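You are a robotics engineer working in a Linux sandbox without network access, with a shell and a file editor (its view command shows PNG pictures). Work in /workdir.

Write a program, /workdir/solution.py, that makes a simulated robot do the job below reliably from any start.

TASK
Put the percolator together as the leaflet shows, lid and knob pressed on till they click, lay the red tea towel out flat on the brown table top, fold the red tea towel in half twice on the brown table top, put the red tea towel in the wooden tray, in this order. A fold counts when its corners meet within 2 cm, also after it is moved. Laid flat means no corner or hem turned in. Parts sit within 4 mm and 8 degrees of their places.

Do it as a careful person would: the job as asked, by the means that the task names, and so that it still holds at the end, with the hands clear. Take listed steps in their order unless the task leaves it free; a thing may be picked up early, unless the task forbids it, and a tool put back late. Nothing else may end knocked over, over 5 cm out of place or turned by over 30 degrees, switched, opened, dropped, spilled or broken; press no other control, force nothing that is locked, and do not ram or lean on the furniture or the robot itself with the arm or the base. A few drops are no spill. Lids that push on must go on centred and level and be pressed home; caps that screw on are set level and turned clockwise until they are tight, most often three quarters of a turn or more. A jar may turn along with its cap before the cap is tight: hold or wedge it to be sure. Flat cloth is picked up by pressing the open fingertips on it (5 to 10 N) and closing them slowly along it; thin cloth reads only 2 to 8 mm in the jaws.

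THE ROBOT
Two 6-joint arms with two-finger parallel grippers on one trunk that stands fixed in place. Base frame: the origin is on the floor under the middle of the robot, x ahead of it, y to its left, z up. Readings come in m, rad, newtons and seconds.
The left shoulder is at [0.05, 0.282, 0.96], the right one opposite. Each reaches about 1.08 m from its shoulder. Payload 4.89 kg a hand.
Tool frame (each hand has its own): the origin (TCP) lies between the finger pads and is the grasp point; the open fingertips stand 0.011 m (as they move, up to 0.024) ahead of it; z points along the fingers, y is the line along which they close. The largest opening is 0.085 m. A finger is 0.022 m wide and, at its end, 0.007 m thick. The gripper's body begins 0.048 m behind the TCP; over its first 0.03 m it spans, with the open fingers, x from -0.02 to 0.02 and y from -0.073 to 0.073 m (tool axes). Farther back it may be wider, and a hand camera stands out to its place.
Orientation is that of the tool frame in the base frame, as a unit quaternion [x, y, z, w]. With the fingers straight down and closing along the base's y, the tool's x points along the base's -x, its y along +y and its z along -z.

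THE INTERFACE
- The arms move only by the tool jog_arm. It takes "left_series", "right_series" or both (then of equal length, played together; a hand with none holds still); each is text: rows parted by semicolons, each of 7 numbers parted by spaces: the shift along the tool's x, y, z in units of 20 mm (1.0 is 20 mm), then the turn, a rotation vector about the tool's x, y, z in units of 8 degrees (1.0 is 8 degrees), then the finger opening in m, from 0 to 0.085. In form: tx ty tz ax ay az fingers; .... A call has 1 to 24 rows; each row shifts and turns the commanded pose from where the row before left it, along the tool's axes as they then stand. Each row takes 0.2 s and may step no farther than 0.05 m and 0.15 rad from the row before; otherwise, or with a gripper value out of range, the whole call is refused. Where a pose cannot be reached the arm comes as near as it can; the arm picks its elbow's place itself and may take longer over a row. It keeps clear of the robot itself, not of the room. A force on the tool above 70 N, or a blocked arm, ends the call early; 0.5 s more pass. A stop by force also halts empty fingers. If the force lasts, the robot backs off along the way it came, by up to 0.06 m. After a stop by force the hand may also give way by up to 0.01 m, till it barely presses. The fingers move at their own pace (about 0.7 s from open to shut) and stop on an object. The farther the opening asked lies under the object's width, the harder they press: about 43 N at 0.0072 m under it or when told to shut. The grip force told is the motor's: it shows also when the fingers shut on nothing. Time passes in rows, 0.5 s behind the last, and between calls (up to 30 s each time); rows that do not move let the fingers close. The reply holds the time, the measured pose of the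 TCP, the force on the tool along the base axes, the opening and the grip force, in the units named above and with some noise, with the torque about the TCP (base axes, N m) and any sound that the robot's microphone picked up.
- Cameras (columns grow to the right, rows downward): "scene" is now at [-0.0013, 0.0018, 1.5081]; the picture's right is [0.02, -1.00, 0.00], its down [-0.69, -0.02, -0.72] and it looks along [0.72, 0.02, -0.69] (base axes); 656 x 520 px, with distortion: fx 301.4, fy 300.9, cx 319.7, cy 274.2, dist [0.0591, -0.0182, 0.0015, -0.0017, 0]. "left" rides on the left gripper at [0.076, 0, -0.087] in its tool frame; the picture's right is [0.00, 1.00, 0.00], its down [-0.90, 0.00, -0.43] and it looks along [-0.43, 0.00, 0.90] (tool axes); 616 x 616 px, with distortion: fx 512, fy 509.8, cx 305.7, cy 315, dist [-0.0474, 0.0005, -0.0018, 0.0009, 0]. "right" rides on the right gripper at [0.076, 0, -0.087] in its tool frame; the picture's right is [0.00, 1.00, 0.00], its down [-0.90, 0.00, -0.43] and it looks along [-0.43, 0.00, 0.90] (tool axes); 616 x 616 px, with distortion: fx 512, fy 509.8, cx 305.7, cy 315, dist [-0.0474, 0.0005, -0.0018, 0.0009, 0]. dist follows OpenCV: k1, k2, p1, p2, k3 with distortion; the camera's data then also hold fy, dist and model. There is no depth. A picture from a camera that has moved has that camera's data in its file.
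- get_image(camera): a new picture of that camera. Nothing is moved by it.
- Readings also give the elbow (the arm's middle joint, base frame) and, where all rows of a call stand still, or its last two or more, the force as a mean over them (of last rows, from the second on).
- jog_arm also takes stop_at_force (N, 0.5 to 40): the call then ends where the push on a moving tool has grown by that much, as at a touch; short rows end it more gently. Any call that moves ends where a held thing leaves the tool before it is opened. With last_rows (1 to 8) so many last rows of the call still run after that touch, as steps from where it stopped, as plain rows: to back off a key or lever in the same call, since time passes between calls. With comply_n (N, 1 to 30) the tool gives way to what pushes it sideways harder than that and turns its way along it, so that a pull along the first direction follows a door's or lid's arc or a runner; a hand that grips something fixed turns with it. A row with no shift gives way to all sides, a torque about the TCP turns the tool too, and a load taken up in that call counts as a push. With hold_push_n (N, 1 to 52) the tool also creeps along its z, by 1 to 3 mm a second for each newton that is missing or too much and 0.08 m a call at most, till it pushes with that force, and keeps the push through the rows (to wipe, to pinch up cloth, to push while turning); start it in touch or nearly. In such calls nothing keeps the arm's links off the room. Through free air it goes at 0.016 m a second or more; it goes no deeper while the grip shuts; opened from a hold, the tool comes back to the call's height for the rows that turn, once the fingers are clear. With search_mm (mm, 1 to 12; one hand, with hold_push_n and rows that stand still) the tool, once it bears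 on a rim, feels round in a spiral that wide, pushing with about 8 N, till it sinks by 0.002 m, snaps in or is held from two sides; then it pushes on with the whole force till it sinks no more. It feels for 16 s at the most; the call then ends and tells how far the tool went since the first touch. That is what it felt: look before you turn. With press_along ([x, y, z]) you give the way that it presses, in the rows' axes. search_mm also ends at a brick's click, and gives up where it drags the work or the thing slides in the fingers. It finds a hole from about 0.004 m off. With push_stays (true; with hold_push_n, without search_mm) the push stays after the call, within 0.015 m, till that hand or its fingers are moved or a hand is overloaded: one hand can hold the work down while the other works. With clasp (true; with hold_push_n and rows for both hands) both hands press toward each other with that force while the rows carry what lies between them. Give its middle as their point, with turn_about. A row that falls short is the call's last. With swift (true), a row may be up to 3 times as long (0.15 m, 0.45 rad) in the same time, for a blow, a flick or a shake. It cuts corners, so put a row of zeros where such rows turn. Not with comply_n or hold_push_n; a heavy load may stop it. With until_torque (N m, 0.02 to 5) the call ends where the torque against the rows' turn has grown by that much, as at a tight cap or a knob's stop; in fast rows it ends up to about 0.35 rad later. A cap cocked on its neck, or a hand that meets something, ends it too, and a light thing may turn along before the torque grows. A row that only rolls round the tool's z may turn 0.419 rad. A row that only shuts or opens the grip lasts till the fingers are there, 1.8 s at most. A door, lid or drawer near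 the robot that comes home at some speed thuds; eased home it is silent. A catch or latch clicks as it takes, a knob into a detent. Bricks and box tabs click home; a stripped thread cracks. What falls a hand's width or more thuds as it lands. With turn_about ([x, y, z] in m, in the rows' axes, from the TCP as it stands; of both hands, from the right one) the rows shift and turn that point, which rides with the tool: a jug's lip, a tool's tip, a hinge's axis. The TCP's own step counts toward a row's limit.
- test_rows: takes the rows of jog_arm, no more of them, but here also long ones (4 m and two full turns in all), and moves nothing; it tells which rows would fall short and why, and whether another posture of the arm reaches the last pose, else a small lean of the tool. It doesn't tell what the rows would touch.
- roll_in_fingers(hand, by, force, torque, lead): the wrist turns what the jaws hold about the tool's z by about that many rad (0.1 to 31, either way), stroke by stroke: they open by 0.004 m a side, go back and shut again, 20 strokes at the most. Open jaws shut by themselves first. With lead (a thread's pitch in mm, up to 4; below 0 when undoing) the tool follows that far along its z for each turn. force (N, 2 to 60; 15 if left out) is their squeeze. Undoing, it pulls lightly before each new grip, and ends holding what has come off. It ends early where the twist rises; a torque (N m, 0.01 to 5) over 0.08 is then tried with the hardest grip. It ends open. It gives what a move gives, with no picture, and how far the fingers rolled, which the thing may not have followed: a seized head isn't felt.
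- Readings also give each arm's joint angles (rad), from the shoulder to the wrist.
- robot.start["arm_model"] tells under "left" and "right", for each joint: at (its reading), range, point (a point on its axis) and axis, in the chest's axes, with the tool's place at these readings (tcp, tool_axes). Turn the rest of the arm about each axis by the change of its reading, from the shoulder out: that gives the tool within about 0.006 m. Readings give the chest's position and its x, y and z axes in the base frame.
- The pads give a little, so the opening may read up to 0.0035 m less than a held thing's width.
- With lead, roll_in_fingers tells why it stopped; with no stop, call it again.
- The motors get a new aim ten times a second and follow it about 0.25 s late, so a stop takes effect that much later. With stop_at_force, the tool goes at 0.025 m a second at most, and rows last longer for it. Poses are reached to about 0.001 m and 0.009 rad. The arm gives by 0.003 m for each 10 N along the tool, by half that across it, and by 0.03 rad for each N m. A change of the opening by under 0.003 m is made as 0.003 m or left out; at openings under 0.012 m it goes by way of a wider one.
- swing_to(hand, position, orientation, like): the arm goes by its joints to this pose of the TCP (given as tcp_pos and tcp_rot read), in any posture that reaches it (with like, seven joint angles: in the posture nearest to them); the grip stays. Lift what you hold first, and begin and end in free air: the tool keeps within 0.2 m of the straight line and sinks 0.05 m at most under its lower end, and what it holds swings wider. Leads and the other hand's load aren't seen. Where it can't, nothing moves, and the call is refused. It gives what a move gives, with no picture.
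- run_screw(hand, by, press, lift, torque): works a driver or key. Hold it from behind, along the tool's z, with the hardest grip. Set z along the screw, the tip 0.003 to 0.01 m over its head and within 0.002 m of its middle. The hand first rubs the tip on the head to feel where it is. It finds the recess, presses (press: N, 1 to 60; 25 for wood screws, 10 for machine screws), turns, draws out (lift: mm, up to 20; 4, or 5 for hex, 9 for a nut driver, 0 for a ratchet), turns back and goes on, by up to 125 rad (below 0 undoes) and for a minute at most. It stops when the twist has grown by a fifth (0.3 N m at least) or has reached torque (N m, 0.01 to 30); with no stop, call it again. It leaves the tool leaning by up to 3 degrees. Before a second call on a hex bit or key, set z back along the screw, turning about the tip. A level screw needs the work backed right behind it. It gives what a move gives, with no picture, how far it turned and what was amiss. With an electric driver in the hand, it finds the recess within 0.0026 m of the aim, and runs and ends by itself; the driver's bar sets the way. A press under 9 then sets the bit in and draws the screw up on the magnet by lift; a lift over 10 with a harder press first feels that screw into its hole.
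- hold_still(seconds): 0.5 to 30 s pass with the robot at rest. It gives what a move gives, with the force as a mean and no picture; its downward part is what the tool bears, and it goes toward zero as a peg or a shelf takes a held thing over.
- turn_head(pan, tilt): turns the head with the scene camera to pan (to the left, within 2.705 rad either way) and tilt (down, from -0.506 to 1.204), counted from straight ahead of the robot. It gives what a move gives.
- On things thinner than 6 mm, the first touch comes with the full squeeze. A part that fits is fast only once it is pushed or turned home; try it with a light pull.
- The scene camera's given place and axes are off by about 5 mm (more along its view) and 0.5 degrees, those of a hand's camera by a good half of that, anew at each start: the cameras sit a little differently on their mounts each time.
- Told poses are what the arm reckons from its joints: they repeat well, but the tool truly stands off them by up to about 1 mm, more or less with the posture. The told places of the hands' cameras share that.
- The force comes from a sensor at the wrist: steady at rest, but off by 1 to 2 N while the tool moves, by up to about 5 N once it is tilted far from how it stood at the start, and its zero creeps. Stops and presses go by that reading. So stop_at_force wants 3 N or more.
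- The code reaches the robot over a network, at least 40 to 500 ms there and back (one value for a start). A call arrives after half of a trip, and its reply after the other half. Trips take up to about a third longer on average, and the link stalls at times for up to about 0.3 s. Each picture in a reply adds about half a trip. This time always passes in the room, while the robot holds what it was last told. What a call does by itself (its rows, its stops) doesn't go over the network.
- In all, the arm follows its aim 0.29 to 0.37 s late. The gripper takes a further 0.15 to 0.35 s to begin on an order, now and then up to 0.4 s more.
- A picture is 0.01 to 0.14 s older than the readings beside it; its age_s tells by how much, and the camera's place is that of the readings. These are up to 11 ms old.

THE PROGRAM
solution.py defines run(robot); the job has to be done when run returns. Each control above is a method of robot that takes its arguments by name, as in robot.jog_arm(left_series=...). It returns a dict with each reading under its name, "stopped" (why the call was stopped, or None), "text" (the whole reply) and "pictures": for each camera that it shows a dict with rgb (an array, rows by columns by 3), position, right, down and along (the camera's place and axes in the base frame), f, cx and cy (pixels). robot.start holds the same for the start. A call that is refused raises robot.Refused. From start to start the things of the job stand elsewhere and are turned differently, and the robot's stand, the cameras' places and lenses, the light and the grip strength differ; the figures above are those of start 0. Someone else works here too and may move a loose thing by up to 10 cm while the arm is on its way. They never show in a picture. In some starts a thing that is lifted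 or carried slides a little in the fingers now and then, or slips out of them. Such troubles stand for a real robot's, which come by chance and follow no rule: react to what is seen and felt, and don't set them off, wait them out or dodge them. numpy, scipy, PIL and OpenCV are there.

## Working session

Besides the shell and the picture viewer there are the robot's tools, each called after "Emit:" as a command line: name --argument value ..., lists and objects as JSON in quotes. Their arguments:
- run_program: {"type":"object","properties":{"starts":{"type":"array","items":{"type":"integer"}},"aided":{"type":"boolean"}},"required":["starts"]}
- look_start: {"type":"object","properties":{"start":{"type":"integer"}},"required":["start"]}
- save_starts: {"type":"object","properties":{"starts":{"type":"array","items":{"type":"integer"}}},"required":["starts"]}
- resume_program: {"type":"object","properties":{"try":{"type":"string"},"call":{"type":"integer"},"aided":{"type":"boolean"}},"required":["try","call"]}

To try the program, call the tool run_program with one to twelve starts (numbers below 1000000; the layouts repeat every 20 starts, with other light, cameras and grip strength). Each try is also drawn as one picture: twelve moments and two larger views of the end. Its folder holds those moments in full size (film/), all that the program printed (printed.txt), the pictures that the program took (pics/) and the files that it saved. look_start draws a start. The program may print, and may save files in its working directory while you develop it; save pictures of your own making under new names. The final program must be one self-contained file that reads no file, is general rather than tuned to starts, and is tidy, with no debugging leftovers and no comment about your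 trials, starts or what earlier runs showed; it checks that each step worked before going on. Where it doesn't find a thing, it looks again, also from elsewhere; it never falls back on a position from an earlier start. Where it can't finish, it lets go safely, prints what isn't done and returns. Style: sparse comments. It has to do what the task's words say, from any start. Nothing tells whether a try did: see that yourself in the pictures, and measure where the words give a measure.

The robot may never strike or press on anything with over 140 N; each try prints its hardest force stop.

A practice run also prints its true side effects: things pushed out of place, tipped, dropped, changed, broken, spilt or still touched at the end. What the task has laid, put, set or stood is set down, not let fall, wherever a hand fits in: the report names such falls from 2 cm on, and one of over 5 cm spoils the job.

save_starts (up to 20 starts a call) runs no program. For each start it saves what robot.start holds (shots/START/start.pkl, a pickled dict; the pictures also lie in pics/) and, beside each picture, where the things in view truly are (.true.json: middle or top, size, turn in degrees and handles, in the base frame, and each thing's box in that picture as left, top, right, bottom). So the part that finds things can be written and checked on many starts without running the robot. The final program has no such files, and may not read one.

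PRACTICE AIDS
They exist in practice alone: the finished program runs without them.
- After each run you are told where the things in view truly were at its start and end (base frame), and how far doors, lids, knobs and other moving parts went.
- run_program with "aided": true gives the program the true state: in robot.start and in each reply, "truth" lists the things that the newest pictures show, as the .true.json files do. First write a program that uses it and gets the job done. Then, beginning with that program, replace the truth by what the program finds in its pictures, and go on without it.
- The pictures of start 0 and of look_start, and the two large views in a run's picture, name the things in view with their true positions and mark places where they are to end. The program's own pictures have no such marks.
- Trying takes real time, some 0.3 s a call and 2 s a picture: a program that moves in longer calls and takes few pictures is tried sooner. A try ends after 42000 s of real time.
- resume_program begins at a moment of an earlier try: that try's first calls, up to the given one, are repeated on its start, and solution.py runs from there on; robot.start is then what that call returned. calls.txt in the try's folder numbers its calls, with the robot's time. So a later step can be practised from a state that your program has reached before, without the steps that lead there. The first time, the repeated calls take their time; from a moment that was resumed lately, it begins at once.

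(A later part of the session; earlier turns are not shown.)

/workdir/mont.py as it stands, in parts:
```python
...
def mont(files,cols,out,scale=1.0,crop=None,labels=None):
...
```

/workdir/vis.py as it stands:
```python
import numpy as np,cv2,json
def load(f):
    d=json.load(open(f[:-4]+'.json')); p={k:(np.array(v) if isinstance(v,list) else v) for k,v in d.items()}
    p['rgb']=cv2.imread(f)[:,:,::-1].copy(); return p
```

```bash
cd /workdir && cat src/h_job.py; cat full.sh dev/r2.py dev/dbg.py
```

```text
# Spreading, folding and putting away the towel

AWAY, BACK, LEFT, RIGHT = X[:2], -X[:2], Y[:2], -Y[:2]
PATIENCE = 2000


def sidelong(y, yaw, camera_side):
    """The pose with the shut fingertips one over the other at the table's edge."""
    R = tool(yaw, 72, -90 * camera_side)
    return at((FRONT - 0.003 - 0.011 * abs(toward(yaw)[1]), y), 0.004) - R[:, 2] * tip_ahead(0), R


class Towel(ClothHands):
    def __init__(self, rig, posts):
        super().__init__(rig, posts)
        self.hem_side, self.doubted, self.depth = {}, [], 0
        self.laid_flat, self.ironed, self.poor_lays = False, False, 0

    def at_corner(self, hand, tip, other):
        """A pinch across that hem of the corner which runs most nearly toward the other place."""
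        for hem in sorted(tip.edges, key=lambda edge: edge @ (tip.at - other)):
            inward = left_of(hem) * np.sign(left_of(hem) @ (tip.edges[0] + tip.edges[1]))
            along = 0.02 + 0.04 / np.tan(np.radians(np.clip(tip.angle, 45, 90)))
            pinch = self.aim(hand, tip.at + along * hem + (INSET + SPAN) * inward, SPAN / 2 * inward, (-hem, hem))
            if pinch:
                self.hem_side[hand] = np.sign(pinch.R[:2, 0] @ hem)
                return pinch

    def worth(self, tip):
        return tip.score - 0.5 * sum(norm(tip.at - place) < 0.06 for place in self.doubted)

    def take(self, pinches, sight):
        if not self.pinch(pinches, sight, 10):
            self.doubted += [p.spot - 2 * p.sweep for hand, p in pinches.items() if hand not in self.holders]
            self.let_go([hand for hand in pinches if len(pinches) == 2 or hand not in self.holders])
            raise Again("the pinch took nothing")

    def trail(self):
        """Hangs the towel from one hand and draws it down to that hand's side, so that the farthest corner trails."""
        hand = self.holders[0]
        lo, hi = self.room(0.85)
        first, last = (max(lo, -0.25), min(hi - 0.01, 0.2))[::hand.side]
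        self.fly({})
        rise, top = (hand.leaning(at(xy, height), tool()) for xy, height in (((0.78, (hand.pos[1] + first) / 2), 0.34), ((0.76, first), 0.49)))
        self.carry({hand: [hand.leaning(hand.pos + UP * 0.06, hand.R), rise, top]})
        self.rig.wait()
        SCENE("hung", [hand])
        self.carry({hand: [hand.leaning(at((0.765, first + 0.12 * (last - first)), 0.42), tool()),
                           (at((0.75, last - 0.04 * hand.side), 0.08), tool()), (at((0.745, last), 0.045),)]}, speed=0.15)
        self.centre, self.doubted, self.laid_flat, self.poor_lays = np.array([0.77, (first + last) / 2]), [], False, 0

    def drag(self, sight):
        """Takes the heap where it lies thick and hangs it out."""
        depth = cv2.distanceTransform(sight.mask.astype(np.uint8), cv2.DIST_L2, 3)
        spots = on_plan(np.argwhere(depth > min(0.6 * depth.max(), 28))[::60, ::-1])
        for spot in sorted(spots, key=lambda p: 0.2 * sum(norm(p - q) < 0.04 for q in self.doubted) - norm(p - sight.centre)):
            for hand in sorted(self.hands, key=lambda h: -h.side * spot[1]):
                p = self.aim(hand, spot, np.zeros(2), [-toward(hand.bearing(spot))], 0.06)
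                if p:
                    self.doubted.append(spot)
                    self.fly({hand: (on_tips(spot, p.R, 0.07, p.span), p.R, p.span)})
                    hand.feel(on_tips(spot, p.R, 0, p.span), force=6)
                    hand.grip(0)
                    SHOT("heap", [hand])
                    if hand.width > HOLDS:
                        self.holders = [hand]
                        self.trail()
                    return self.let_go([hand])
        raise Trouble("the towel is out of reach")

    def hang_wide(self, x, way, run, height, lean):
        """Hangs the towel taut between the hands; gives the ends and the tools' axes for its lay, and its span."""
        lo, hi = self.room()
        middle, gap = min(max(0, lo + 0.2), hi - 0.2), min(norm(self.rig.left.pos - self.rig.right.pos) - 0.01, 0.32)
        upright = {hand: facing((0, -hand.side * self.hem_side[hand])) for hand in self.hands}
        self.hang({hand: np.array([x, middle + hand.side * gap / 2]) for hand in self.hands}, upright, way, run, height, lean)
        gap = self.stretch()
        self.centre = np.array([0.77, middle])
        return {hand: np.array([x, middle + hand.side * min(gap, 0.4) / 2]) for hand in self.hands}, upright, gap

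    def lay_away(self):
        """Draws the towel up over the table's edge, so that its free corners come to lie flat and near."""
        left, right = self.hands
        ends, upright, gap = self.hang_wide(0.895, AWAY, 0.335, 0.29, 0)
        if gap < 0.25:
            self.let_go(self.holders[:1])
            return self.trail()
        for hand, end in ends.items():
            R = trailing(upright[hand], AWAY, -20)
            while abs(end[1]) > 0.1 and clearance(on_tips(end, R, 0.02), R, 0.035, self.obstacles()) < 0.012:
                end[1] -= 0.005 * hand.side
        self.sweep(ends, upright, AWAY, [(0.325, 0.12, 10), (0.25, 0.055, 10), (0.045, 0.04, 0), (0, 0.02, -20)])
        mask, redness = cloth_mask(*plan_of(self.rig.scene()))
        covered = mask[on_plan_box((0.69, ends[right][1] + 0.01), (0.83, ends[left][1] - 0.01))].mean()
        upper = on_plan_box((0.75, ends[right][1] + 0.07), (0.88, ends[left][1] - 0.07))
        weave = weave_of(slope_of(redness)[upper][cv2.erode(mask.astype(np.uint8), disk(4))[upper] > 0])
        log("covered", round(covered, 2), np.round(weave, 2), TRUTH("red tea towel"))
        self.doubted, self.laid_flat, self.ironed = [end + AWAY * 0.02 for end in ends.values()], False, False
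        self.poor_lays = self.poor_lays + 1 if covered < 0.4 else 0
        thicker = max(self.hands, key=lambda hand: hand.width)
        if gap < 0.395 and covered > 0.6:
            loose = self.hands
        elif self.poor_lays and thicker.width > 0.0037:
            loose = [thicker]
        elif self.poor_lays > 1:
            loose = self.holders[:1]
        else:
            # Held by a diagonal, it lies double: the hand that stays is the one to which the upper layer's long hem runs.
            loose = [left if weave.imag < 0 else right]
        self.let_go(loose, AWAY)
        if self.poor_lays > 1:
            self.trail()

    def lay_flat(self):
        ends, upright, _ = self.hang_wide(0.7, BACK, 0.24, 0.26, 30)
        self.sweep(ends, upright, BACK, [(0.22, 0.225, 30), (0.03, 0.045, 0), (0, 0.028, -20)])
        self.sweep(ends, upright, BACK, [(0, 0.004, -20)], 0.05)
        self.stroke_off(ends, upright, BACK)
        self.doubted, self.laid_flat, self.ironed = [end + BACK * 0.045 for end in ends.values()], True, False

    def take_hem(self, sight):
        """Takes a towel that lies mostly open by the better of its long hems, and lays it anew; False if it can't."""
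        tips = four_corners(sight)
        if not tips:
            return False
        near, far = tips[:2], tips[2:]
        if share_shown(sight) > 0.93:
            self.doubted = []
        clean = not self.laid_flat and min(map(self.worth, near)) > -0.15 and norm(near[0].at - near[1].at) > LENGTH - 0.045
        # Laid away by its near hem it is turned over, so that what was tucked under comes to lie on top.
        for pair in (near, far) if clean or self.ironed else sorted((near, far), key=lambda pair: -min(map(self.worth, pair))):
            pinches = {hand: self.at_corner(hand, tip, other.at) for hand, tip, other in zip(self.hands, pair, pair[::-1])}
            if all(pinches.values()):
                log("== hem", pair is near, clean, [(t.at, round(t.score, 2)) for t in tips])
                self.take(pinches, sight)
                self.lay_flat() if clean and pair is near else self.lay_away()
                return True
        return False

    def iron_corners(self, sight):
        """Strokes out the corners that are turned in, once after each lay; False if there is nothing to stroke."""
        corners = [] if self.ironed else turned_in(sight, self.laid_flat or share_shown(sight) > 0.94)
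        for edge, out in corners:
            self.ironed = True
            self.iron(edge, out)
        return bool(corners)

    def take_first(self, sight):
        for tip in sorted(sight.tips, key=self.worth, reverse=True):
            for hand in sorted(self.hands, key=lambda h: -h.side * tip.at[1]):
                pinch = self.worth(tip) > -0.1 and self.at_corner(hand, tip, tip.at - Y[:2] * hand.side)
                if pinch:
                    log("== first", tip.at)
                    self.take({hand: pinch}, sight)
                    self.trail()
                    return True
        return False

    def take_second(self, sight):
        """Takes a corner with the free hand, if it can the one at the other end of the long hem."""
        hand, held = self.free[0], self.holders[0].pos[:2]
        blunt = blunt_tip(sight, LEFT * hand.side + BACK * 1.6 * (held[0] > 0.82))
        tips = [tip for tip in sight.tips + [blunt] if (tip.at - held)[1] * hand.side > 0.2]
        farthest = norm(points_of(sight.mask) - held).max()

        def worth(tip):
            return self.worth(tip) + 0.4 * (0.28 < norm(tip.at - held) < farthest - 0.025) - 0.6 * (norm(tip.at - held) < 0.27)

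        for tip in sorted(tips, key=worth, reverse=True):
            pinch = worth(tip) > -0.6 and self.at_corner(hand, tip, held)
            if pinch:
                log("== second", tip.at, round(tip.score, 2), round(norm(tip.at - held), 3), round(farthest, 3))
                self.take({hand: pinch}, sight)
                self.lay_away()
                return True
        return False

    def recover(self):
        """Brings the towel down if a hand holds it in the air."""
        if len(self.holders) == 2:
            self.let_go(self.holders[:1])
        if self.holders and self.holders[0].pos[2] > TABLE + 0.07:
            self.trail()

    def spread(self):
        """Takes the towel by one corner after another till it lies flat; gives what shows of it then."""
        while self.rig.reply["time"] < PATIENCE:
            try:
                self.recover()
                sight = self.survey()
                if self.holders:
                    if not self.take_second(sight):
                        self.let_go(self.holders)
                elif lies_flat(sight):
                    return sight
                elif not (self.iron_corners(sight) or self.take_hem(sight) or self.take_first(sight)):
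                    self.drag(sight)
            except Again as why:
                log("AGAIN", why)
        raise Trouble("the towel does not lie flat")

    def pinch_up(self, pinches, sight):
        if not all(pinches.values()):
            raise Again("the towel is out of reach")
        for push in (7, 10, 10):
            if self.pinch({hand: p for hand, p in pinches.items() if hand not in self.holders}, sight, push):
                return
        raise Again("the pinch took nothing")

    def lane(self):
        """The y along which the towel is folded."""
        return min(-0.02, self.room(0.9)[1] - 0.17)

    def fold_across(self, sight):
        """Lifts the towel by the middles of its long hems and draws the hanging halves up over the table's edge."""
        near, far = midline(sight.mask)
        line, drop = unit(far - near), LENGTH / 2 - SPAN / 2
        self.pinch_up({hand: self.aim(hand, spot, np.zeros(2), [-line], leans=leans) for hand, spot, leans
                       in zip(self.hands, (near + 0.026 * line, far - 0.026 * line), ([25], [0, 10, 20, 25]))}, sight)
        ridge = np.array([FRONT + 0.025 + drop, self.lane()])
        ends = {hand: ridge + hand.side * LEFT * (norm(far - near) / 2 - 0.026) for hand in self.hands}
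        upright = {hand: turn(UP, -90 - heading(line)) @ hand.R for hand in self.hands}
        self.hang(ends, upright, AWAY, drop + 0.067, drop + 0.035, 15)
        self.sweep(ends, upright, AWAY, [(drop + 0.06, 0.08, 25), (drop - 0.02, 0.035, 25), (0.05, 0.018, 15), (0, 0.008, 10)], 0.1)
        self.let_go(self.hands, AWAY, 0.024)
        self.centre = ridge - AWAY * drop / 2

    def steer(self, sight, first, last, push=4):
        """Presses the open fingertips on the towel at one place and yaw, and leads it along to another."""
        hand, (start, yaw), (end, final) = self.rig.left, first, last
        shares = np.r_[[0] * 5, np.linspace(0, 1, 4 + int(max(norm(end - start) / 0.007, abs(final - yaw) / 4))), 1]
        poses = [(start + (end - start) * s, tool(yaw + (final - yaw) * s)) for s in shares]
        with suppress(Again):
            self.come_down({hand: Pinch(start, np.zeros(2), tool(yaw), 0.075, 0)}, sight)
            self.rig.play({hand: [(on_tips(xy, R, 0.007, 0.075), R, 0.075) for xy, R in poses]}, hold_push_n=push)
            SHOT("stroked", [hand])
            hand.shift(UP * 0.05, speed=0.08)
            self.centre = sight.centre + end - start
        return self.survey()

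    def swivel(self, sight, way):
        """Turns the folded towel to the left or right till its longer sides point away from the robot."""
        for _ in range(4):
            shape = oblong(sight.mask)
            angle = way * ((45 - way * heading(shape.along)) % 180 - 45)
            log("swivel?", angle)
            if abs(angle) < 12:
                return sight
            goal = np.array([FRONT + 0.03 + shape.length / 2, self.lane()])
            sight = self.steer(sight, (sight.centre, -angle / 2), (goal, angle / 2), 8)
        raise Again("the towel does not come round")

    def check_fold(self, sight, length, width):
        if not is_folded(sight, length, width):
            raise Again("the fold is not true")
        self.depth = max(norm(np.subtract(*midline(sight.mask))), length)
        return sight

    def tug(self, sight, overhang):
        """Draws the folded towel along till it lies square and stands out over the table's edge; gives what shows of it then."""
        for _ in range(4):
            near, far = midline(sight.mask)
            line = unit(far - near)
            edge, goal = far - self.depth * line, FRONT - overhang
            log("edge?", edge, heading(line))
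            if abs(edge[0] - goal) < 0.004 and abs(heading(line)) < 2.5 and abs(edge[1] - self.lane()) < 0.03:
                return sight
            ahead = max(0.052, FRONT + 0.02 - edge[0]) if goal < edge[0] else self.depth - 0.04
            last = np.array([goal + ahead - 0.002 * (goal < edge[0]), self.lane()])
            sight = self.steer(sight, (edge + ahead * line, heading(line)), (last, 0))
        raise Again("the towel does not come along")

    def take_edge(self, places):
        """Takes all the layers by their faces where they stand out over the table's edge; the lower fingers rise along its front."""
        rows = {}
        for hand, (y, yaw, camera_side) in places.items():
            (pos, R), ahead = sidelong(y, yaw, camera_side), flat3(toward(yaw))
            rows[hand] = [(pos + 0.9 * ahead * (tip_ahead(0) - tip_ahead(w) + 0.15 * w) - UP * 0.07 * w, R, w) for w in np.linspace(OPEN, 0, 10)]
        self.fly({hand: (path[0][0] + [-0.05, 0, 0.06], *path[0][1:]) for hand, path in rows.items()})
        self.rig.glide({hand: [(path[0][0] - X * 0.05,)] for hand, path in rows.items()}, speed=0.1)
        self.rig.glide({hand: [path[0]] for hand, path in rows.items()}, speed=0.025, ease=0, stop_at_force=4)
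        SHOT("round", rows)
        self.rig.play(rows)
        self.rig.play({hand: path[-1:] for hand, path in rows.items()})
        SHOT("gripped", rows)
        self.holders = list(rows)
        if min(hand.width for hand in rows) < HOLDS:
            self.let_go(self.holders, width=0.02)
            raise Again("the edge was missed")

    def fold_over(self, sight):
        """Takes the doubled towel by its near corners, draws it closer, and turns them over onto the far ones."""
        near, far = midline(sight.mask)
        line = unit(far - near)
        left, (middle, half) = left_of(line), span_at(sight.mask, near, line, 0.015)
        self.take_edge({hand: (middle[1] + hand.side * (half - 0.024), heading(line) - 22 * hand.side, hand.side) for hand in self.hands})
        pull = line * (FRONT + 0.032 + self.depth / 2 - far[0])
        self.lead({hand: [(hand.pos + [*pull, 0.014], turn(Y, 12) @ hand.R)] for hand in self.hands}, 0.08)
        SCENE("drawn", self.hands)
        routes = {hand: [] for hand in self.hands}
        for hand in self.hands:
            tips = (hand.pos + hand.R[:, 2] * tip_ahead(0))[:2]
            radius = (far + pull - tips) @ line - self.depth / 2
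            for angle in range(15, 181, 15):
                (across, up), share = toward(angle), angle / 180
                R = turn(flat3(left), 95 * toward(angle / 2)[1]) @ hand.R
                place = at(tips + line * (radius * (1 - across) - 0.026 * share ** 1.5), 0.014 + 0.62 * radius * up + 0.014 * share)
                routes[hand].append((place - R[:, 2] * tip_ahead(0), R))
        self.lead(routes, 0.08)
        self.rig.wait()
        guesses = {hand: middle + far - near + pull + hand.side * half * left for hand in self.hands}
        errors = {hand: corner_near(hand.look(), guess, line, hand.side * left) - guess for hand, guess in guesses.items()}
        log("turned", [(hand.pos, round(hand.width * 1000, 1)) for hand in self.hands], TRUTH("red tea towel"), list(guesses.values()), list(errors.values()))
        aside = left * (errors[self.rig.left] @ left + 0.003)
        self.lead({hand: [(hand.pos + [*(aside + line * (error @ line + 0.018)), -0.012],)] for hand, error in errors.items()}, 0.03)
        self.let_go(self.hands, -line, 0.026)
        self.centre = np.array([FRONT + 0.1, middle[1]])

    def stow(self, sight):
        """Takes the folded towel where its four corners meet, and lays it in the tray along its diagonal."""
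        hand, slant = self.rig.left, 33
        middle, half = span_at(sight.mask, midline(sight.mask)[0], AWAY, 0.02)
        self.take_edge({hand: (middle[1] + half - 0.026, -slant, -1)})
        way = toward(180 - slant)
        hanging = facing(left_of(way))
        self.carry({hand: [(hand.pos + [0.005, 0, 0.04],), (hand.pos + [0.07, -0.04, 0.17], trailing(hanging, way, 55)),
                           (hand.pos + [0.12, -0.06, 0.26], trailing(hanging, way, 35))]}, speed=0.1)
        SCENE("raised", [hand])
        for _ in range(3):
            along = self.tray.along * np.sign(self.tray.along[0])
            way = toward(heading(along) + 180 - slant)
            ends, upright = {hand: self.tray.centre - 0.077 * along + 0.045 * left_of(along)}, {hand: facing(left_of(way))}
            self.hang(ends, upright, way, 0.225, 0.27, 35)
            if not self.tray_has_moved():
                break
        self.sweep(ends, upright, way, [(0.225, 0.22, 35), (0.165, 0.16, 35), (0.075, 0.11, 35)], 0.08)
        SCENE("drawn", [hand])
        self.sweep(ends, upright, way, [(0.025, 0.055, 35), (0, 0.024, 35)], 0.08)
        self.let_go([hand], width=0.016)
        self.centre = self.tray.centre

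    def is_stowed(self):
        sight = see_towel([self.find_tray()], 0.012)
        if sight is None:
            return False
        points = points_of(sight.mask) - self.tray.centre
        reach = np.abs(points @ np.array([self.tray.along, left_of(self.tray.along)]).T).max(0)
        log("stowed?", reach)
        return is_folded(sight, LENGTH / 2, WIDTH / 2, 0.008) and (reach < np.array(TRAY) / 2 + 0.005).all()

    def put_down(self):
        self.recover()
        self.let_go(self.holders)

    def run(self):
        for _ in range(4):
            try:
                self.put_down()
                self.find_tray()
                self.fold_across(self.spread())
                self.fold_over(self.tug(self.check_fold(self.swivel(self.survey(), -1), WIDTH, LENGTH / 2), 0.024))
                sight = self.tug(self.check_fold(self.swivel(self.survey(), 1), LENGTH / 2, WIDTH / 2), 0.03)
                self.find_tray()
                self.stow(sight)
                if self.is_stowed():
                    return
            except Again as why:
                log("AGAIN (whole)", why)
        raise Trouble("the towel does not lie folded in the tray")
#!/bin/bash
# full.sh CAP : dev build of the whole program
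cd /workdir; cat src/[a-z]_*.py dev/dbg.py dev/r2.py > solution.py; echo "CAP=${1:-900}" >> solution.py; python3 -m pyflakes solution.py 2>/dev/null; python3 -c "import ast;ast.parse(open('solution.py').read())"
_run=run
def run(robot):
    try: _run(Spy(robot))
    except Cap: print('CAP')


np.set_printoptions(precision=4, suppress=True, linewidth=200)
_log = open('log.txt', 'w')
_state = {}
def log(*a): print('%5.1f' % _state.get('time', 0), *a, file=_log, flush=True)
_N={'pot':'percolator pot','pump stem':'pump stem','basket':'grounds basket','spreader disc':'spreader disc','lid':'percolator lid','knob':'lid knob'}
def TRUTH(s):
    t=_state.get('truth',{}).get(_N.get(getattr(s,'name',None),s))
    return t and {k:t[k] for k in(('own_corners','lies_open','top_z') if 'own_corners' in t else ('centre','tilt','foot_top_z')) if k in t}
CAP=9e9
class Cap(Exception): pass
class Spy:
    def __init__(s, robot): s._r=robot; s.start=robot.start; s.Refused=robot.Refused; s.n=0
    def __getattr__(s, k):
        f=getattr(s._r,k)
        def g(**kw):
            if _state.get('time',0)>CAP: raise Cap()
            r=f(**kw); s.n+=1
            if 'time' in r: _state['time']=r['time']
            for t in r.get('truth') or []: _state.setdefault('truth',{})[t['name']]=t
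            if k=='get_image': log('  pic',s.n,kw['camera'])
            else:
                ex=[l[:160] for l in r['text'].split('\n') if l and not l.startswith(('left_','right_','time','chest','head','left joints','right joints'))]
                if ex: log('  !!',s.n,ex)
            return r
        return g
def SHOT(what, hands):
    for h in hands: h.look()
    log(what, [(h.pos, round(h.width * 1000, 1), h.force.round(0)) for h in hands], TRUTH("red tea towel"), MEET())
def SCENE(what, hands):
    hands=list(hands); hands[0].rig.scene()
    log(what, [(h.pos, round(h.width * 1000, 1)) for h in hands], TRUTH("red tea towel"), MEET())
def MEET():
    t=TRUTH("red tea towel")
    if not t: return ''
    k=np.array(t['own_corners']); d=norm(k[:,None]-k)[np.triu_indices(4,1)]
    return 'MEET %s'%np.sort(d*1000).round().astype(int) if d.min()<0.04 else ''
def SPANS(sight):
    near, far = midline(sight.mask); line = unit(far - near); side = left_of(line); mid = (near + far) / 2
    w = [2 * span_at(sight.mask, p, line, a)[1] for p, a in ((near, 0.025), (mid, 0), (far, -0.025))]
    d = [2 * span_at(sight.mask, mid, side, a)[1] for a in (w[1] / 2 - 0.028, 0, 0.028 - w[1] / 2)]
    return 'W', np.round(np.array(w) * 1000), 'D', np.round(np.array(d) * 1000)
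```

```bash
cd /workdir && cp -r src src_old14; ls runs/033_start111 runs/033_start111/pics | head -60; cat lib.py; grep -n "locate\|held\|==\|!!" runs/033_start103/log.txt | head -40
```

```text
runs/033_start111:
calls.txt
film
film.png
log.txt
pics
printed.txt
solution.py

runs/033_start111/pics:
000_left.json
000_left.png
000_right.json
000_right.png
000_scene.json
000_scene.png
002_right.json
002_right.png
005_right.json
005_right.png
014_right.json
014_right.png
016_right.json
016_right.png
019_right.json
019_right.png
021_right.json
021_right.png
024_right.json
024_right.png
026_right.json
026_right.png
029_right.json
029_right.png
031_right.json
031_right.png
034_right.json
034_right.png
import glob,pickle,time,sys,os,json
for f in sorted(glob.glob('/workdir/src/[a-y]_*.py')): exec(compile(open(f).read(),f,'exec'))
def log(*a): pass
from vis import load; from mont import mont; from truthlib import truth
np.set_printoptions(precision=4, suppress=True, linewidth=170)
def dots(im,uv,s,col=(0,0,255),r=1):
    for p in uv.reshape(-1,2): cv2.circle(im,tuple(((p+.5)*s-.5).round().astype(int)),r,col,-1)
2:  3.0 locate pot None [ 0.9273 -0.1869  0.7396] 0.92
3:  3.0 locate pump stem None [ 0.7997 -0.0715  0.7401] 0.88
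4:  3.0 locate basket None [ 0.8943 -0.3304  0.7401] 1.0
5:  3.0 locate spreader disc None [ 0.9116 -0.3322  0.74  ] 0.48
6:  3.0 locate lid None [ 0.6863 -0.3814  0.7403] 0.96
7:  3.0 locate knob None [ 0.8089 -0.1646  0.7401] 0.93
9:  7.5 locate spreader disc None [ 0.9049 -0.3323  0.74  ] 0.48
11: 10.9 locate spreader disc None [0.8622 0.1149 0.74  ] 0.28
13: 13.6 locate spreader disc None [ 0.698  -0.0619  0.7402] 0.96
14: 13.6 == pump stem
16: 16.9 locate pump stem 0.02 [ 0.7997 -0.0702  0.7401] 0.68
19: 25.9 held [-0.1234  0.8147 -0.1359] [ 0.5631 -0.0576 -0.0977] 0.64
20: 25.9 locate pot 0.012 [ 0.9274 -0.1871  0.7395] 0.97
21: 29.1   !! 16 ['stopped in row 8 (right hand): the held thing left the tool; the commanded pose is now the measured one']
22: 31.7   !! 18 ["stopped in row 3 (right hand): the force on the tool changed by as much as was asked; the commanded pose now lies on the row's line, as far along as the tool go"]
25: 35.9 locate pump stem None [ 0.6964 -0.0666  0.74  ] 0.4
26: 35.9 locate pot None [ 0.9276 -0.1874  0.7397] 0.82
28: 39.9 locate pump stem None [ 1.0353 -0.2883  0.74  ] 0.31
30: 42.9 locate pump stem None [ 1.0415 -0.2915  0.74  ] 0.31
32: 46.5 locate pump stem None [ 1.0388 -0.1799  0.7401] 0.37
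34: 49.4 locate pump stem None [0.8744 0.0751 0.74  ] 0.32
36: 52.7 locate pump stem None [0.846  0.1286 0.74  ] 0.34
38: 57.7 locate pump stem None [ 0.8874 -0.3318  0.74  ] 0.34
40: 60.8 locate pump stem None [ 1.0312 -0.4281  0.74  ] 0.29
42: 64.5 locate pump stem None [ 1.0386 -0.2814  0.74  ] 0.35
```

```bash
cd /workdir && cat runs/033_start103/printed.txt | head; ls runs/033_start103; cat runs/033_start103/calls.txt | cut -c1-160 | head -40; python3 -c "
import json
for t in json.load(open('shots/0/pics/000_right.true.json')) if 0 else []: print(t)
"; ls shots/0 shots/0/pics
```

```text
Stopped: the pump stem was not found standing on the table. Not done: the percolator is put together; the towel lies folded in the tray; the percolator is back in its place.
calls.txt
film
film.png
log.txt
pics
printed.txt
solution.py
1 3.0 s jog_arm
2 3.2 s get_image
3 7.5 s jog_arm
4 7.8 s get_image
5 10.9 s jog_arm
6 11.2 s get_image
7 13.6 s jog_arm
8 13.9 s get_image
9 16.9 s jog_arm
10 17.2 s get_image
11 19.1 s jog_arm
12 21.2 s jog_arm
13 23.0 s jog_arm
14 25.9 s jog_arm
15 26.2 s get_image
16 29.1 s jog_arm
17 30.4 s jog_arm
18 31.7 s jog_arm
19 33.5 s jog_arm
20 35.9 s jog_arm
21 36.2 s get_image
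22 39.9 s jog_arm
23 40.2 s get_image
24 42.9 s jog_arm
25 43.2 s get_image
26 46.5 s jog_arm
27 46.8 s get_image
28 49.4 s jog_arm
29 49.7 s get_image
30 52.7 s jog_arm
31 53.0 s get_image
32 57.7 s jog_arm
33 58.0 s get_image
34 60.8 s jog_arm
35 61.1 s get_image
36 64.5 s jog_arm
37 64.8 s get_image
38 67.0 s jog_arm
shots/0:
pics
start.pkl

shots/0/pics:
000_left.json
000_left.png
000_left.true.json
000_right.json
000_right.png
000_right.true.json
000_scene.json
000_scene.png
000_scene.true.json
```

```bash
cd /workdir; grep -v "pic " runs/033_start111/log.txt | head -40; cat mont.py vis.py big.py; ls runs/033_start111/pics | grep png | tr '\n' ' '; echo; ls runs/033_start103/pics | grep png | tr '\n' ' '; echo; grep -v "pic " runs/037_start122/log.txt | head -60; ls runs/037_start122/pics | grep png | tr '\n' ' '
```

```text
  3.0 locate pot None [ 0.9221 -0.1782  0.7396] 0.91
  3.0 locate pump stem None [ 0.9092 -0.4542  0.74  ] 0.85
  3.0 locate basket None [ 0.6927 -0.0829  0.74  ] 0.87
  3.0 locate spreader disc None [ 0.7724 -0.2154  0.7402] 0.95
  3.0 locate lid None [ 0.6963 -0.3409  0.7404] 0.95
  3.0 locate knob None [ 0.8688 -0.3517  0.74  ] 1.0
  3.0 == pump stem
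  8.6 locate pump stem 0.02 [ 0.9093 -0.453   0.7403] 0.77
 13.1 down [-0.8172 -0.0975  0.3696] [ 0.1 -0.2 -0.1]
 16.8   !! 8 ['stopped in row 6 (right hand): the held thing left the tool; the commanded pose is now the measured one']
 20.7 locate pump stem None [ 1.0421 -0.4374  0.74  ] 0.33
 20.7 locate pot None [ 0.9964 -0.4179  0.74  ] 0.17
 24.6 locate pump stem None [ 1.0294 -0.1958  0.74  ] 0.34
 24.6 locate pot None [ 0.9221 -0.1781  0.7395] 0.9
 28.2 locate pump stem None [ 1.0468 -0.454   0.74  ] 0.34
 31.9 locate pump stem None [ 1.0363 -0.1773  0.74  ] 0.34
 35.0 locate pump stem None [ 0.6915 -0.0777  0.74  ] 0.38
 38.4 locate pump stem None [ 0.7048 -0.0988  0.74  ] 0.27
 43.5 locate pump stem None [ 1.0393 -0.3484  0.74  ] 0.33
 46.8 locate pump stem None [ 1.0282 -0.4255  0.74  ] 0.32
 50.7 locate pump stem None [ 0.6918 -0.0872  0.74  ] 0.43
import sys,cv2,numpy as np
def mont(files,cols,out,scale=1.0,crop=None,labels=None):
    ims=[]
    for i,f in enumerate(files):
        im=cv2.imread(f) if isinstance(f,str) else f
        if crop: im=im[crop[1]:crop[3],crop[0]:crop[2]]
        im=cv2.resize(im,None,fx=scale,fy=scale,interpolation=cv2.INTER_CUBIC if scale>1 else cv2.INTER_AREA)
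        im=im.copy()
        lab=labels[i] if labels else (f[-28:] if isinstance(f,str) else str(i))
        cv2.putText(im,lab,(3,14),0,0.45,(0,0,0),3);cv2.putText(im,lab,(3,14),0,0.45,(0,255,255),1)
        ims.append(im)
    h=max(i.shape[0] for i in ims);w=max(i.shape[1] for i in ims)
    rows=(len(ims)+cols-1)//cols
    M=np.zeros((rows*h,cols*w,3),np.uint8)
    for i,im in enumerate(ims):
        M[i//cols*h:i//cols*h+im.shape[0],i%cols*w:i%cols*w+im.shape[1]]=im
    cv2.imwrite(out,M)
if __name__=='__main__':
    mont(sys.argv[4:],int(sys.argv[2]),sys.argv[1],float(sys.argv[3]))
import numpy as np,cv2,json
def load(f):
    d=json.load(open(f[:-4]+'.json')); p={k:(np.array(v) if isinstance(v,list) else v) for k,v in d.items()}
    p['rgb']=cv2.imread(f)[:,:,::-1].copy(); return p
# big.py RUN n n n ... : pictures at a larger size
import sys,glob
from mont import mont
import cv2
fs=[glob.glob('runs/%s/pics/%03d_*.png'%(sys.argv[1],int(n)))[0] for n in sys.argv[2:]]
cols=2 if len(fs) in(2,4) else 3
mont([cv2.resize(cv2.imread(f),(616,616)) for f in fs],cols,'v/a.png',min(1.25,1500/cols/616),labels=[f.split('/')[-1][:-4] for f in fs])
000_left.png 000_right.png 000_scene.png 002_right.png 005_right.png 014_right.png 016_right.png 019_right.png 021_right.png 024_right.png 026_right.png 029_right.png 031_right.png 034_right.png 
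000_left.png 000_right.png 000_scene.png 002_right.png 005_right.png 007_right.png 010_right.png 012_right.png 019_right.png 026_right.png 029_right.png 031_right.png 034_right.png 036_right.png 039_right.png 042_right.png 044_right.png 047_right.png 
  2.8 locate pot None [ 0.8524 -0.1581  0.7399] 0.9
  2.8 locate pump stem None [ 0.7892 -0.3136  0.74  ] 0.85
  2.8 locate basket None [ 0.6667 -0.3451  0.7401] 0.93
  2.8 locate spreader disc None [ 0.7286 -0.121   0.7402] 0.99
  2.8 locate lid None [ 0.7673 -0.4078  0.7403] 0.96
  2.8 locate knob None [ 0.695  -0.2482  0.74  ] 0.98
  2.8 == pump stem
  7.2 locate pump stem 0.02 [ 0.7887 -0.3139  0.74  ] 0.84
 10.9 down [ 0.0784 -0.1057 -0.1433] [ 0.4 -0.1  0.5]
 15.3 held [-0.2174 -0.3642 -0.1474] [ 0.4226  0.1484 -0.071 ] 0.77
 15.3 locate pot 0.012 [ 0.8524 -0.1582  0.74  ] 0.96
 20.4   !! 11 ["stopped in row 6 (right hand): the force on the tool changed by as much as was asked; the commanded pose now lies on the row's line, as far along as the tool go"]
 20.4 in [0.46   0.0404 7.052 ] [-0.4 -0.6  0.9]
 23.3 seated [-0.0305 -0.0778  4.2034] 0.49 {'centre': [0.853, -0.159, 0.802], 'tilt': 0, 'foot_top_z': [0.744, 0.86]}
 23.3 == basket
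 26.8 locate basket 0.02 [ 0.6659 -0.3449  0.74  ] 0.96
 29.8 down [-0.3502 -0.5849  0.4787] [0.3 0.4 0.5]
 33.6   !! 20 ['heard: thud', 'stopped in row 8 (right hand): the held thing left the tool; the commanded pose is now the measured one']
 36.8 locate basket None [ 0.6928 -0.3985  0.7401] 0.47
 39.0 locate basket None [ 0.6932 -0.3982  0.7401] 0.55
 41.4 locate basket None [ 1.0412 -0.1654  0.74  ] 0.22
 44.4 locate basket None [ 1.0206 -0.2626  0.74  ] 0.22
 46.7 locate basket None [0.8745 0.1121 0.74  ] 0.24
 49.4 locate basket None [0.8256 0.1662 0.74  ] 0.14
 53.7 locate basket None [ 0.6926 -0.3973  0.7401] 0.6
 56.2 locate basket None [ 1.0228 -0.2702  0.7401] 0.17
 59.3 locate basket None [ 0.7262 -0.1242  0.74  ] 0.27
 62.0 seated [-852.1761  159.088  -740.1353] 0.0 {'centre': [0.696, -0.399, 0.764], 'tilt': 11, 'foot_top_z': [0.738, 0.79]}
 64.7 locate basket None [ 0.6927 -0.3977  0.7401] 0.51
 64.7 locate pot None [ 0.8525 -0.1569  0.7398] 0.85
 67.5 locate basket None [ 0.6933 -0.3983  0.7401] 0.57
 69.8 locate basket None [ 1.0487 -0.4005  0.74  ] 0.17
 72.8 locate basket None [0.823  0.1561 0.74  ] 0.23
 75.2 locate basket None [ 0.7231 -0.1155  0.74  ] 0.26
 78.2 locate basket None [0.8256 0.1676 0.74  ] 0.12
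 82.5 locate basket None [ 0.6928 -0.3973  0.7401] 0.62
 85.0 locate basket None [ 1.0215 -0.2703  0.74  ] 0.15
 88.1 locate basket None [ 0.7258 -0.1247  0.74  ] 0.24
000_left.png 000_right.png 000_scene.png 002_right.png 005_right.png 011_right.png 017_right.png 020_right.png 029_right.png 032_right.png 034_right.png 037_right.png 039_right.png 041_right.png 044_right.png 047_right.png 049_right.png 052_right.png 054_right.png 057_right.png 059_right.png 062_right.png 064_right.png 067_right.png 069_right.png 072_right.png 074_right.png 
```

```bash
cd /workdir && python3 -c "
from mont import mont
fs=['runs/033_start111/pics/014_right.png','runs/033_start111/pics/019_right.png','runs/033_start111/pics/031_right.png','runs/033_start103/pics/029_right.png','runs/033_start103/pics/031_right.png','runs/037_start122/pics/029_right.png']
mont(fs,3,'v/a.png',0.85)"; cat runs/033_start103/pics/029_right.json | head -c 600; ls runs/033_start103/film
```

```text
{"position": [0.6235, -0.3003, 1.1372], "right": [-0.0005, 1.0, -0.0077], "down": [0.9016, 0.0037, 0.4326], "along": [0.4326, -0.0068, -0.9016], "f": 512.0, "cx": 305.7, "cy": 315.0, "fy": 509.8, "dist": [-0.0474, 0.0005, -0.0018, 0.0009, 0], "model": "radial", "age_s": 0.035}00_0s.png
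01_7s.png
02_14s.png
03_19s.png
04_26s.png
05_32s.png
06_40s.png
07_46s.png
08_53s.png
09_58s.png
10_65s.png
11_67s.png
```

View /workdir/v/a.png

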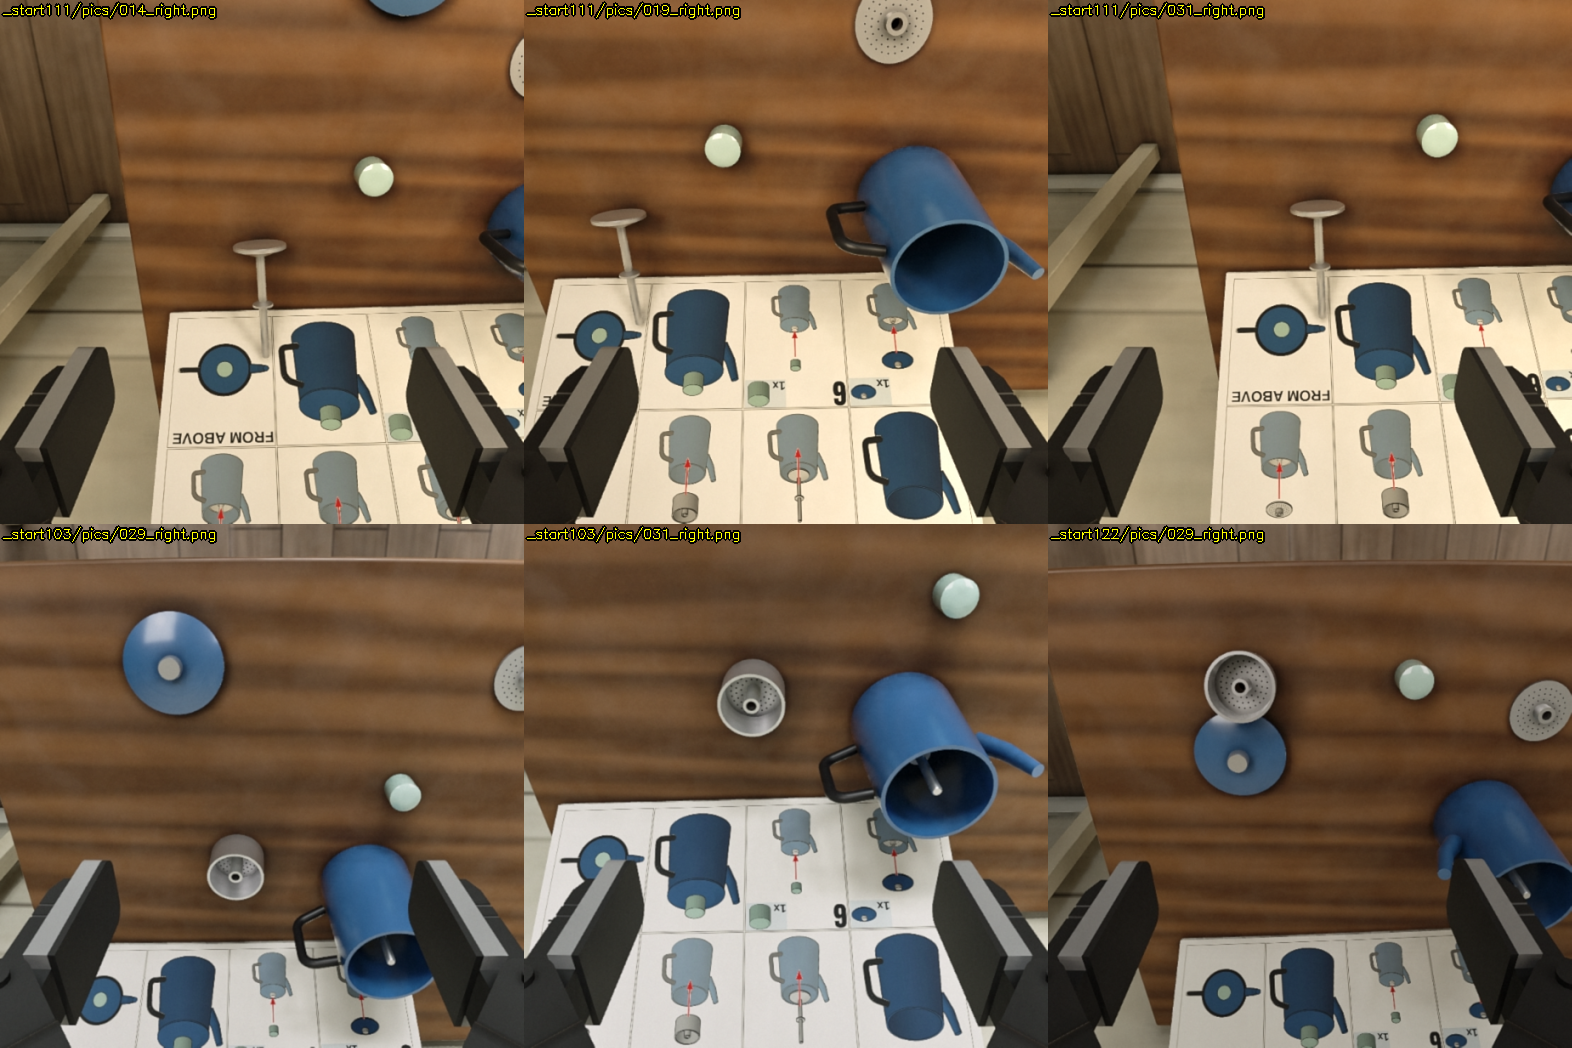

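```bash
cd /workdir && python3 -c "
import json
d=json.load(open('shots/11/pics/000_scene.true.json'))
for t in (d if isinstance(d,list) else d.get('things',d)): print(t)
" | cut -c1-400; python3 -c "
from mont import mont
import cv2
fs=['runs/033_start111/film/11_51s.png'] 
import glob
f=sorted(glob.glob('runs/033_start111/film/*'))[-1]
a=cv2.imread(f); b=cv2.imread('runs/033_start111/pics/000_scene.png')
c=cv2.imread('runs/033_start111/pics/031_right.png')[200:400,230:430]
print(a.shape)
mont([a,b,cv2.resize(c,(520,520),interpolation=cv2.INTER_CUBIC)],3,'v/a.png',0.8)"
```

```text
{'name': 'percolator pot', 'centre': [0.921, -0.179, 0.802], 'size': [0.17, 0.1, 0.125], 'yaw': -97.0, 'tilt': 0, 'foot_top_z': [0.74, 0.865], 'box': [349, 236, 390, 273]}
{'name': 'pump stem', 'centre': [0.909, -0.452, 0.798], 'size': [0.05, 0.05, 0.116], 'yaw': 116.0, 'tilt': 0, 'foot_top_z': [0.74, 0.856], 'box': [426, 246, 440, 273]}
{'name': 'grounds basket', 'centre': [0.693, -0.081, 0.759], 'size': [0.058, 0.057, 0.038], 'yaw': 110.0, 'tilt': 0, 'foot_top_z': [0.74, 0.778], 'box': [338, 292, 355, 311]}
{'name': 'spreader disc', 'centre': [0.773, -0.213, 0.747], 'size': [0.06, 0.057, 0.014], 'yaw': 10.0, 'tilt': 0, 'foot_top_z': [0.74, 0.754], 'box': [371, 285, 387, 296]}
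{'name': 'percolator lid', 'centre': [0.697, -0.339, 0.754], 'size': [0.089, 0.089, 0.029], 'yaw': 51.0, 'tilt': 0, 'foot_top_z': [0.74, 0.769], 'box': [404, 295, 430, 314]}
{'name': 'lid knob', 'centre': [0.869, -0.349, 0.753], 'size': [0.03, 0.03, 0.026], 'yaw': -65.0, 'tilt': 0, 'foot_top_z': [0.74, 0.766], 'box': [405, 268, 414, 277]}
{'name': 'red tea towel', 'centre': [0.848, 0.126, 0.759], 'corners': [[0.994, 0.192, 0.741], [0.735, 0.165, 0.747], [0.792, 0.067, 0.773], [0.972, 0.077, 0.746]], 'top_z': 0.804, 'own_corners': [[0.757, 0.124, 0.742], [0.832, 0.183, 0.741], [0.994, 0.192, 0.741], [0.831, 0.051, 0.742]], 'lies_open': 0.27, 'box': [277, 253, 312, 295]}
{'name': 'wooden tray inside', 'top': [0.825, 0.487, 0.744], 'size': [0.204, 0.274], 'yaw': -70.0}
(400, 640, 3)
```

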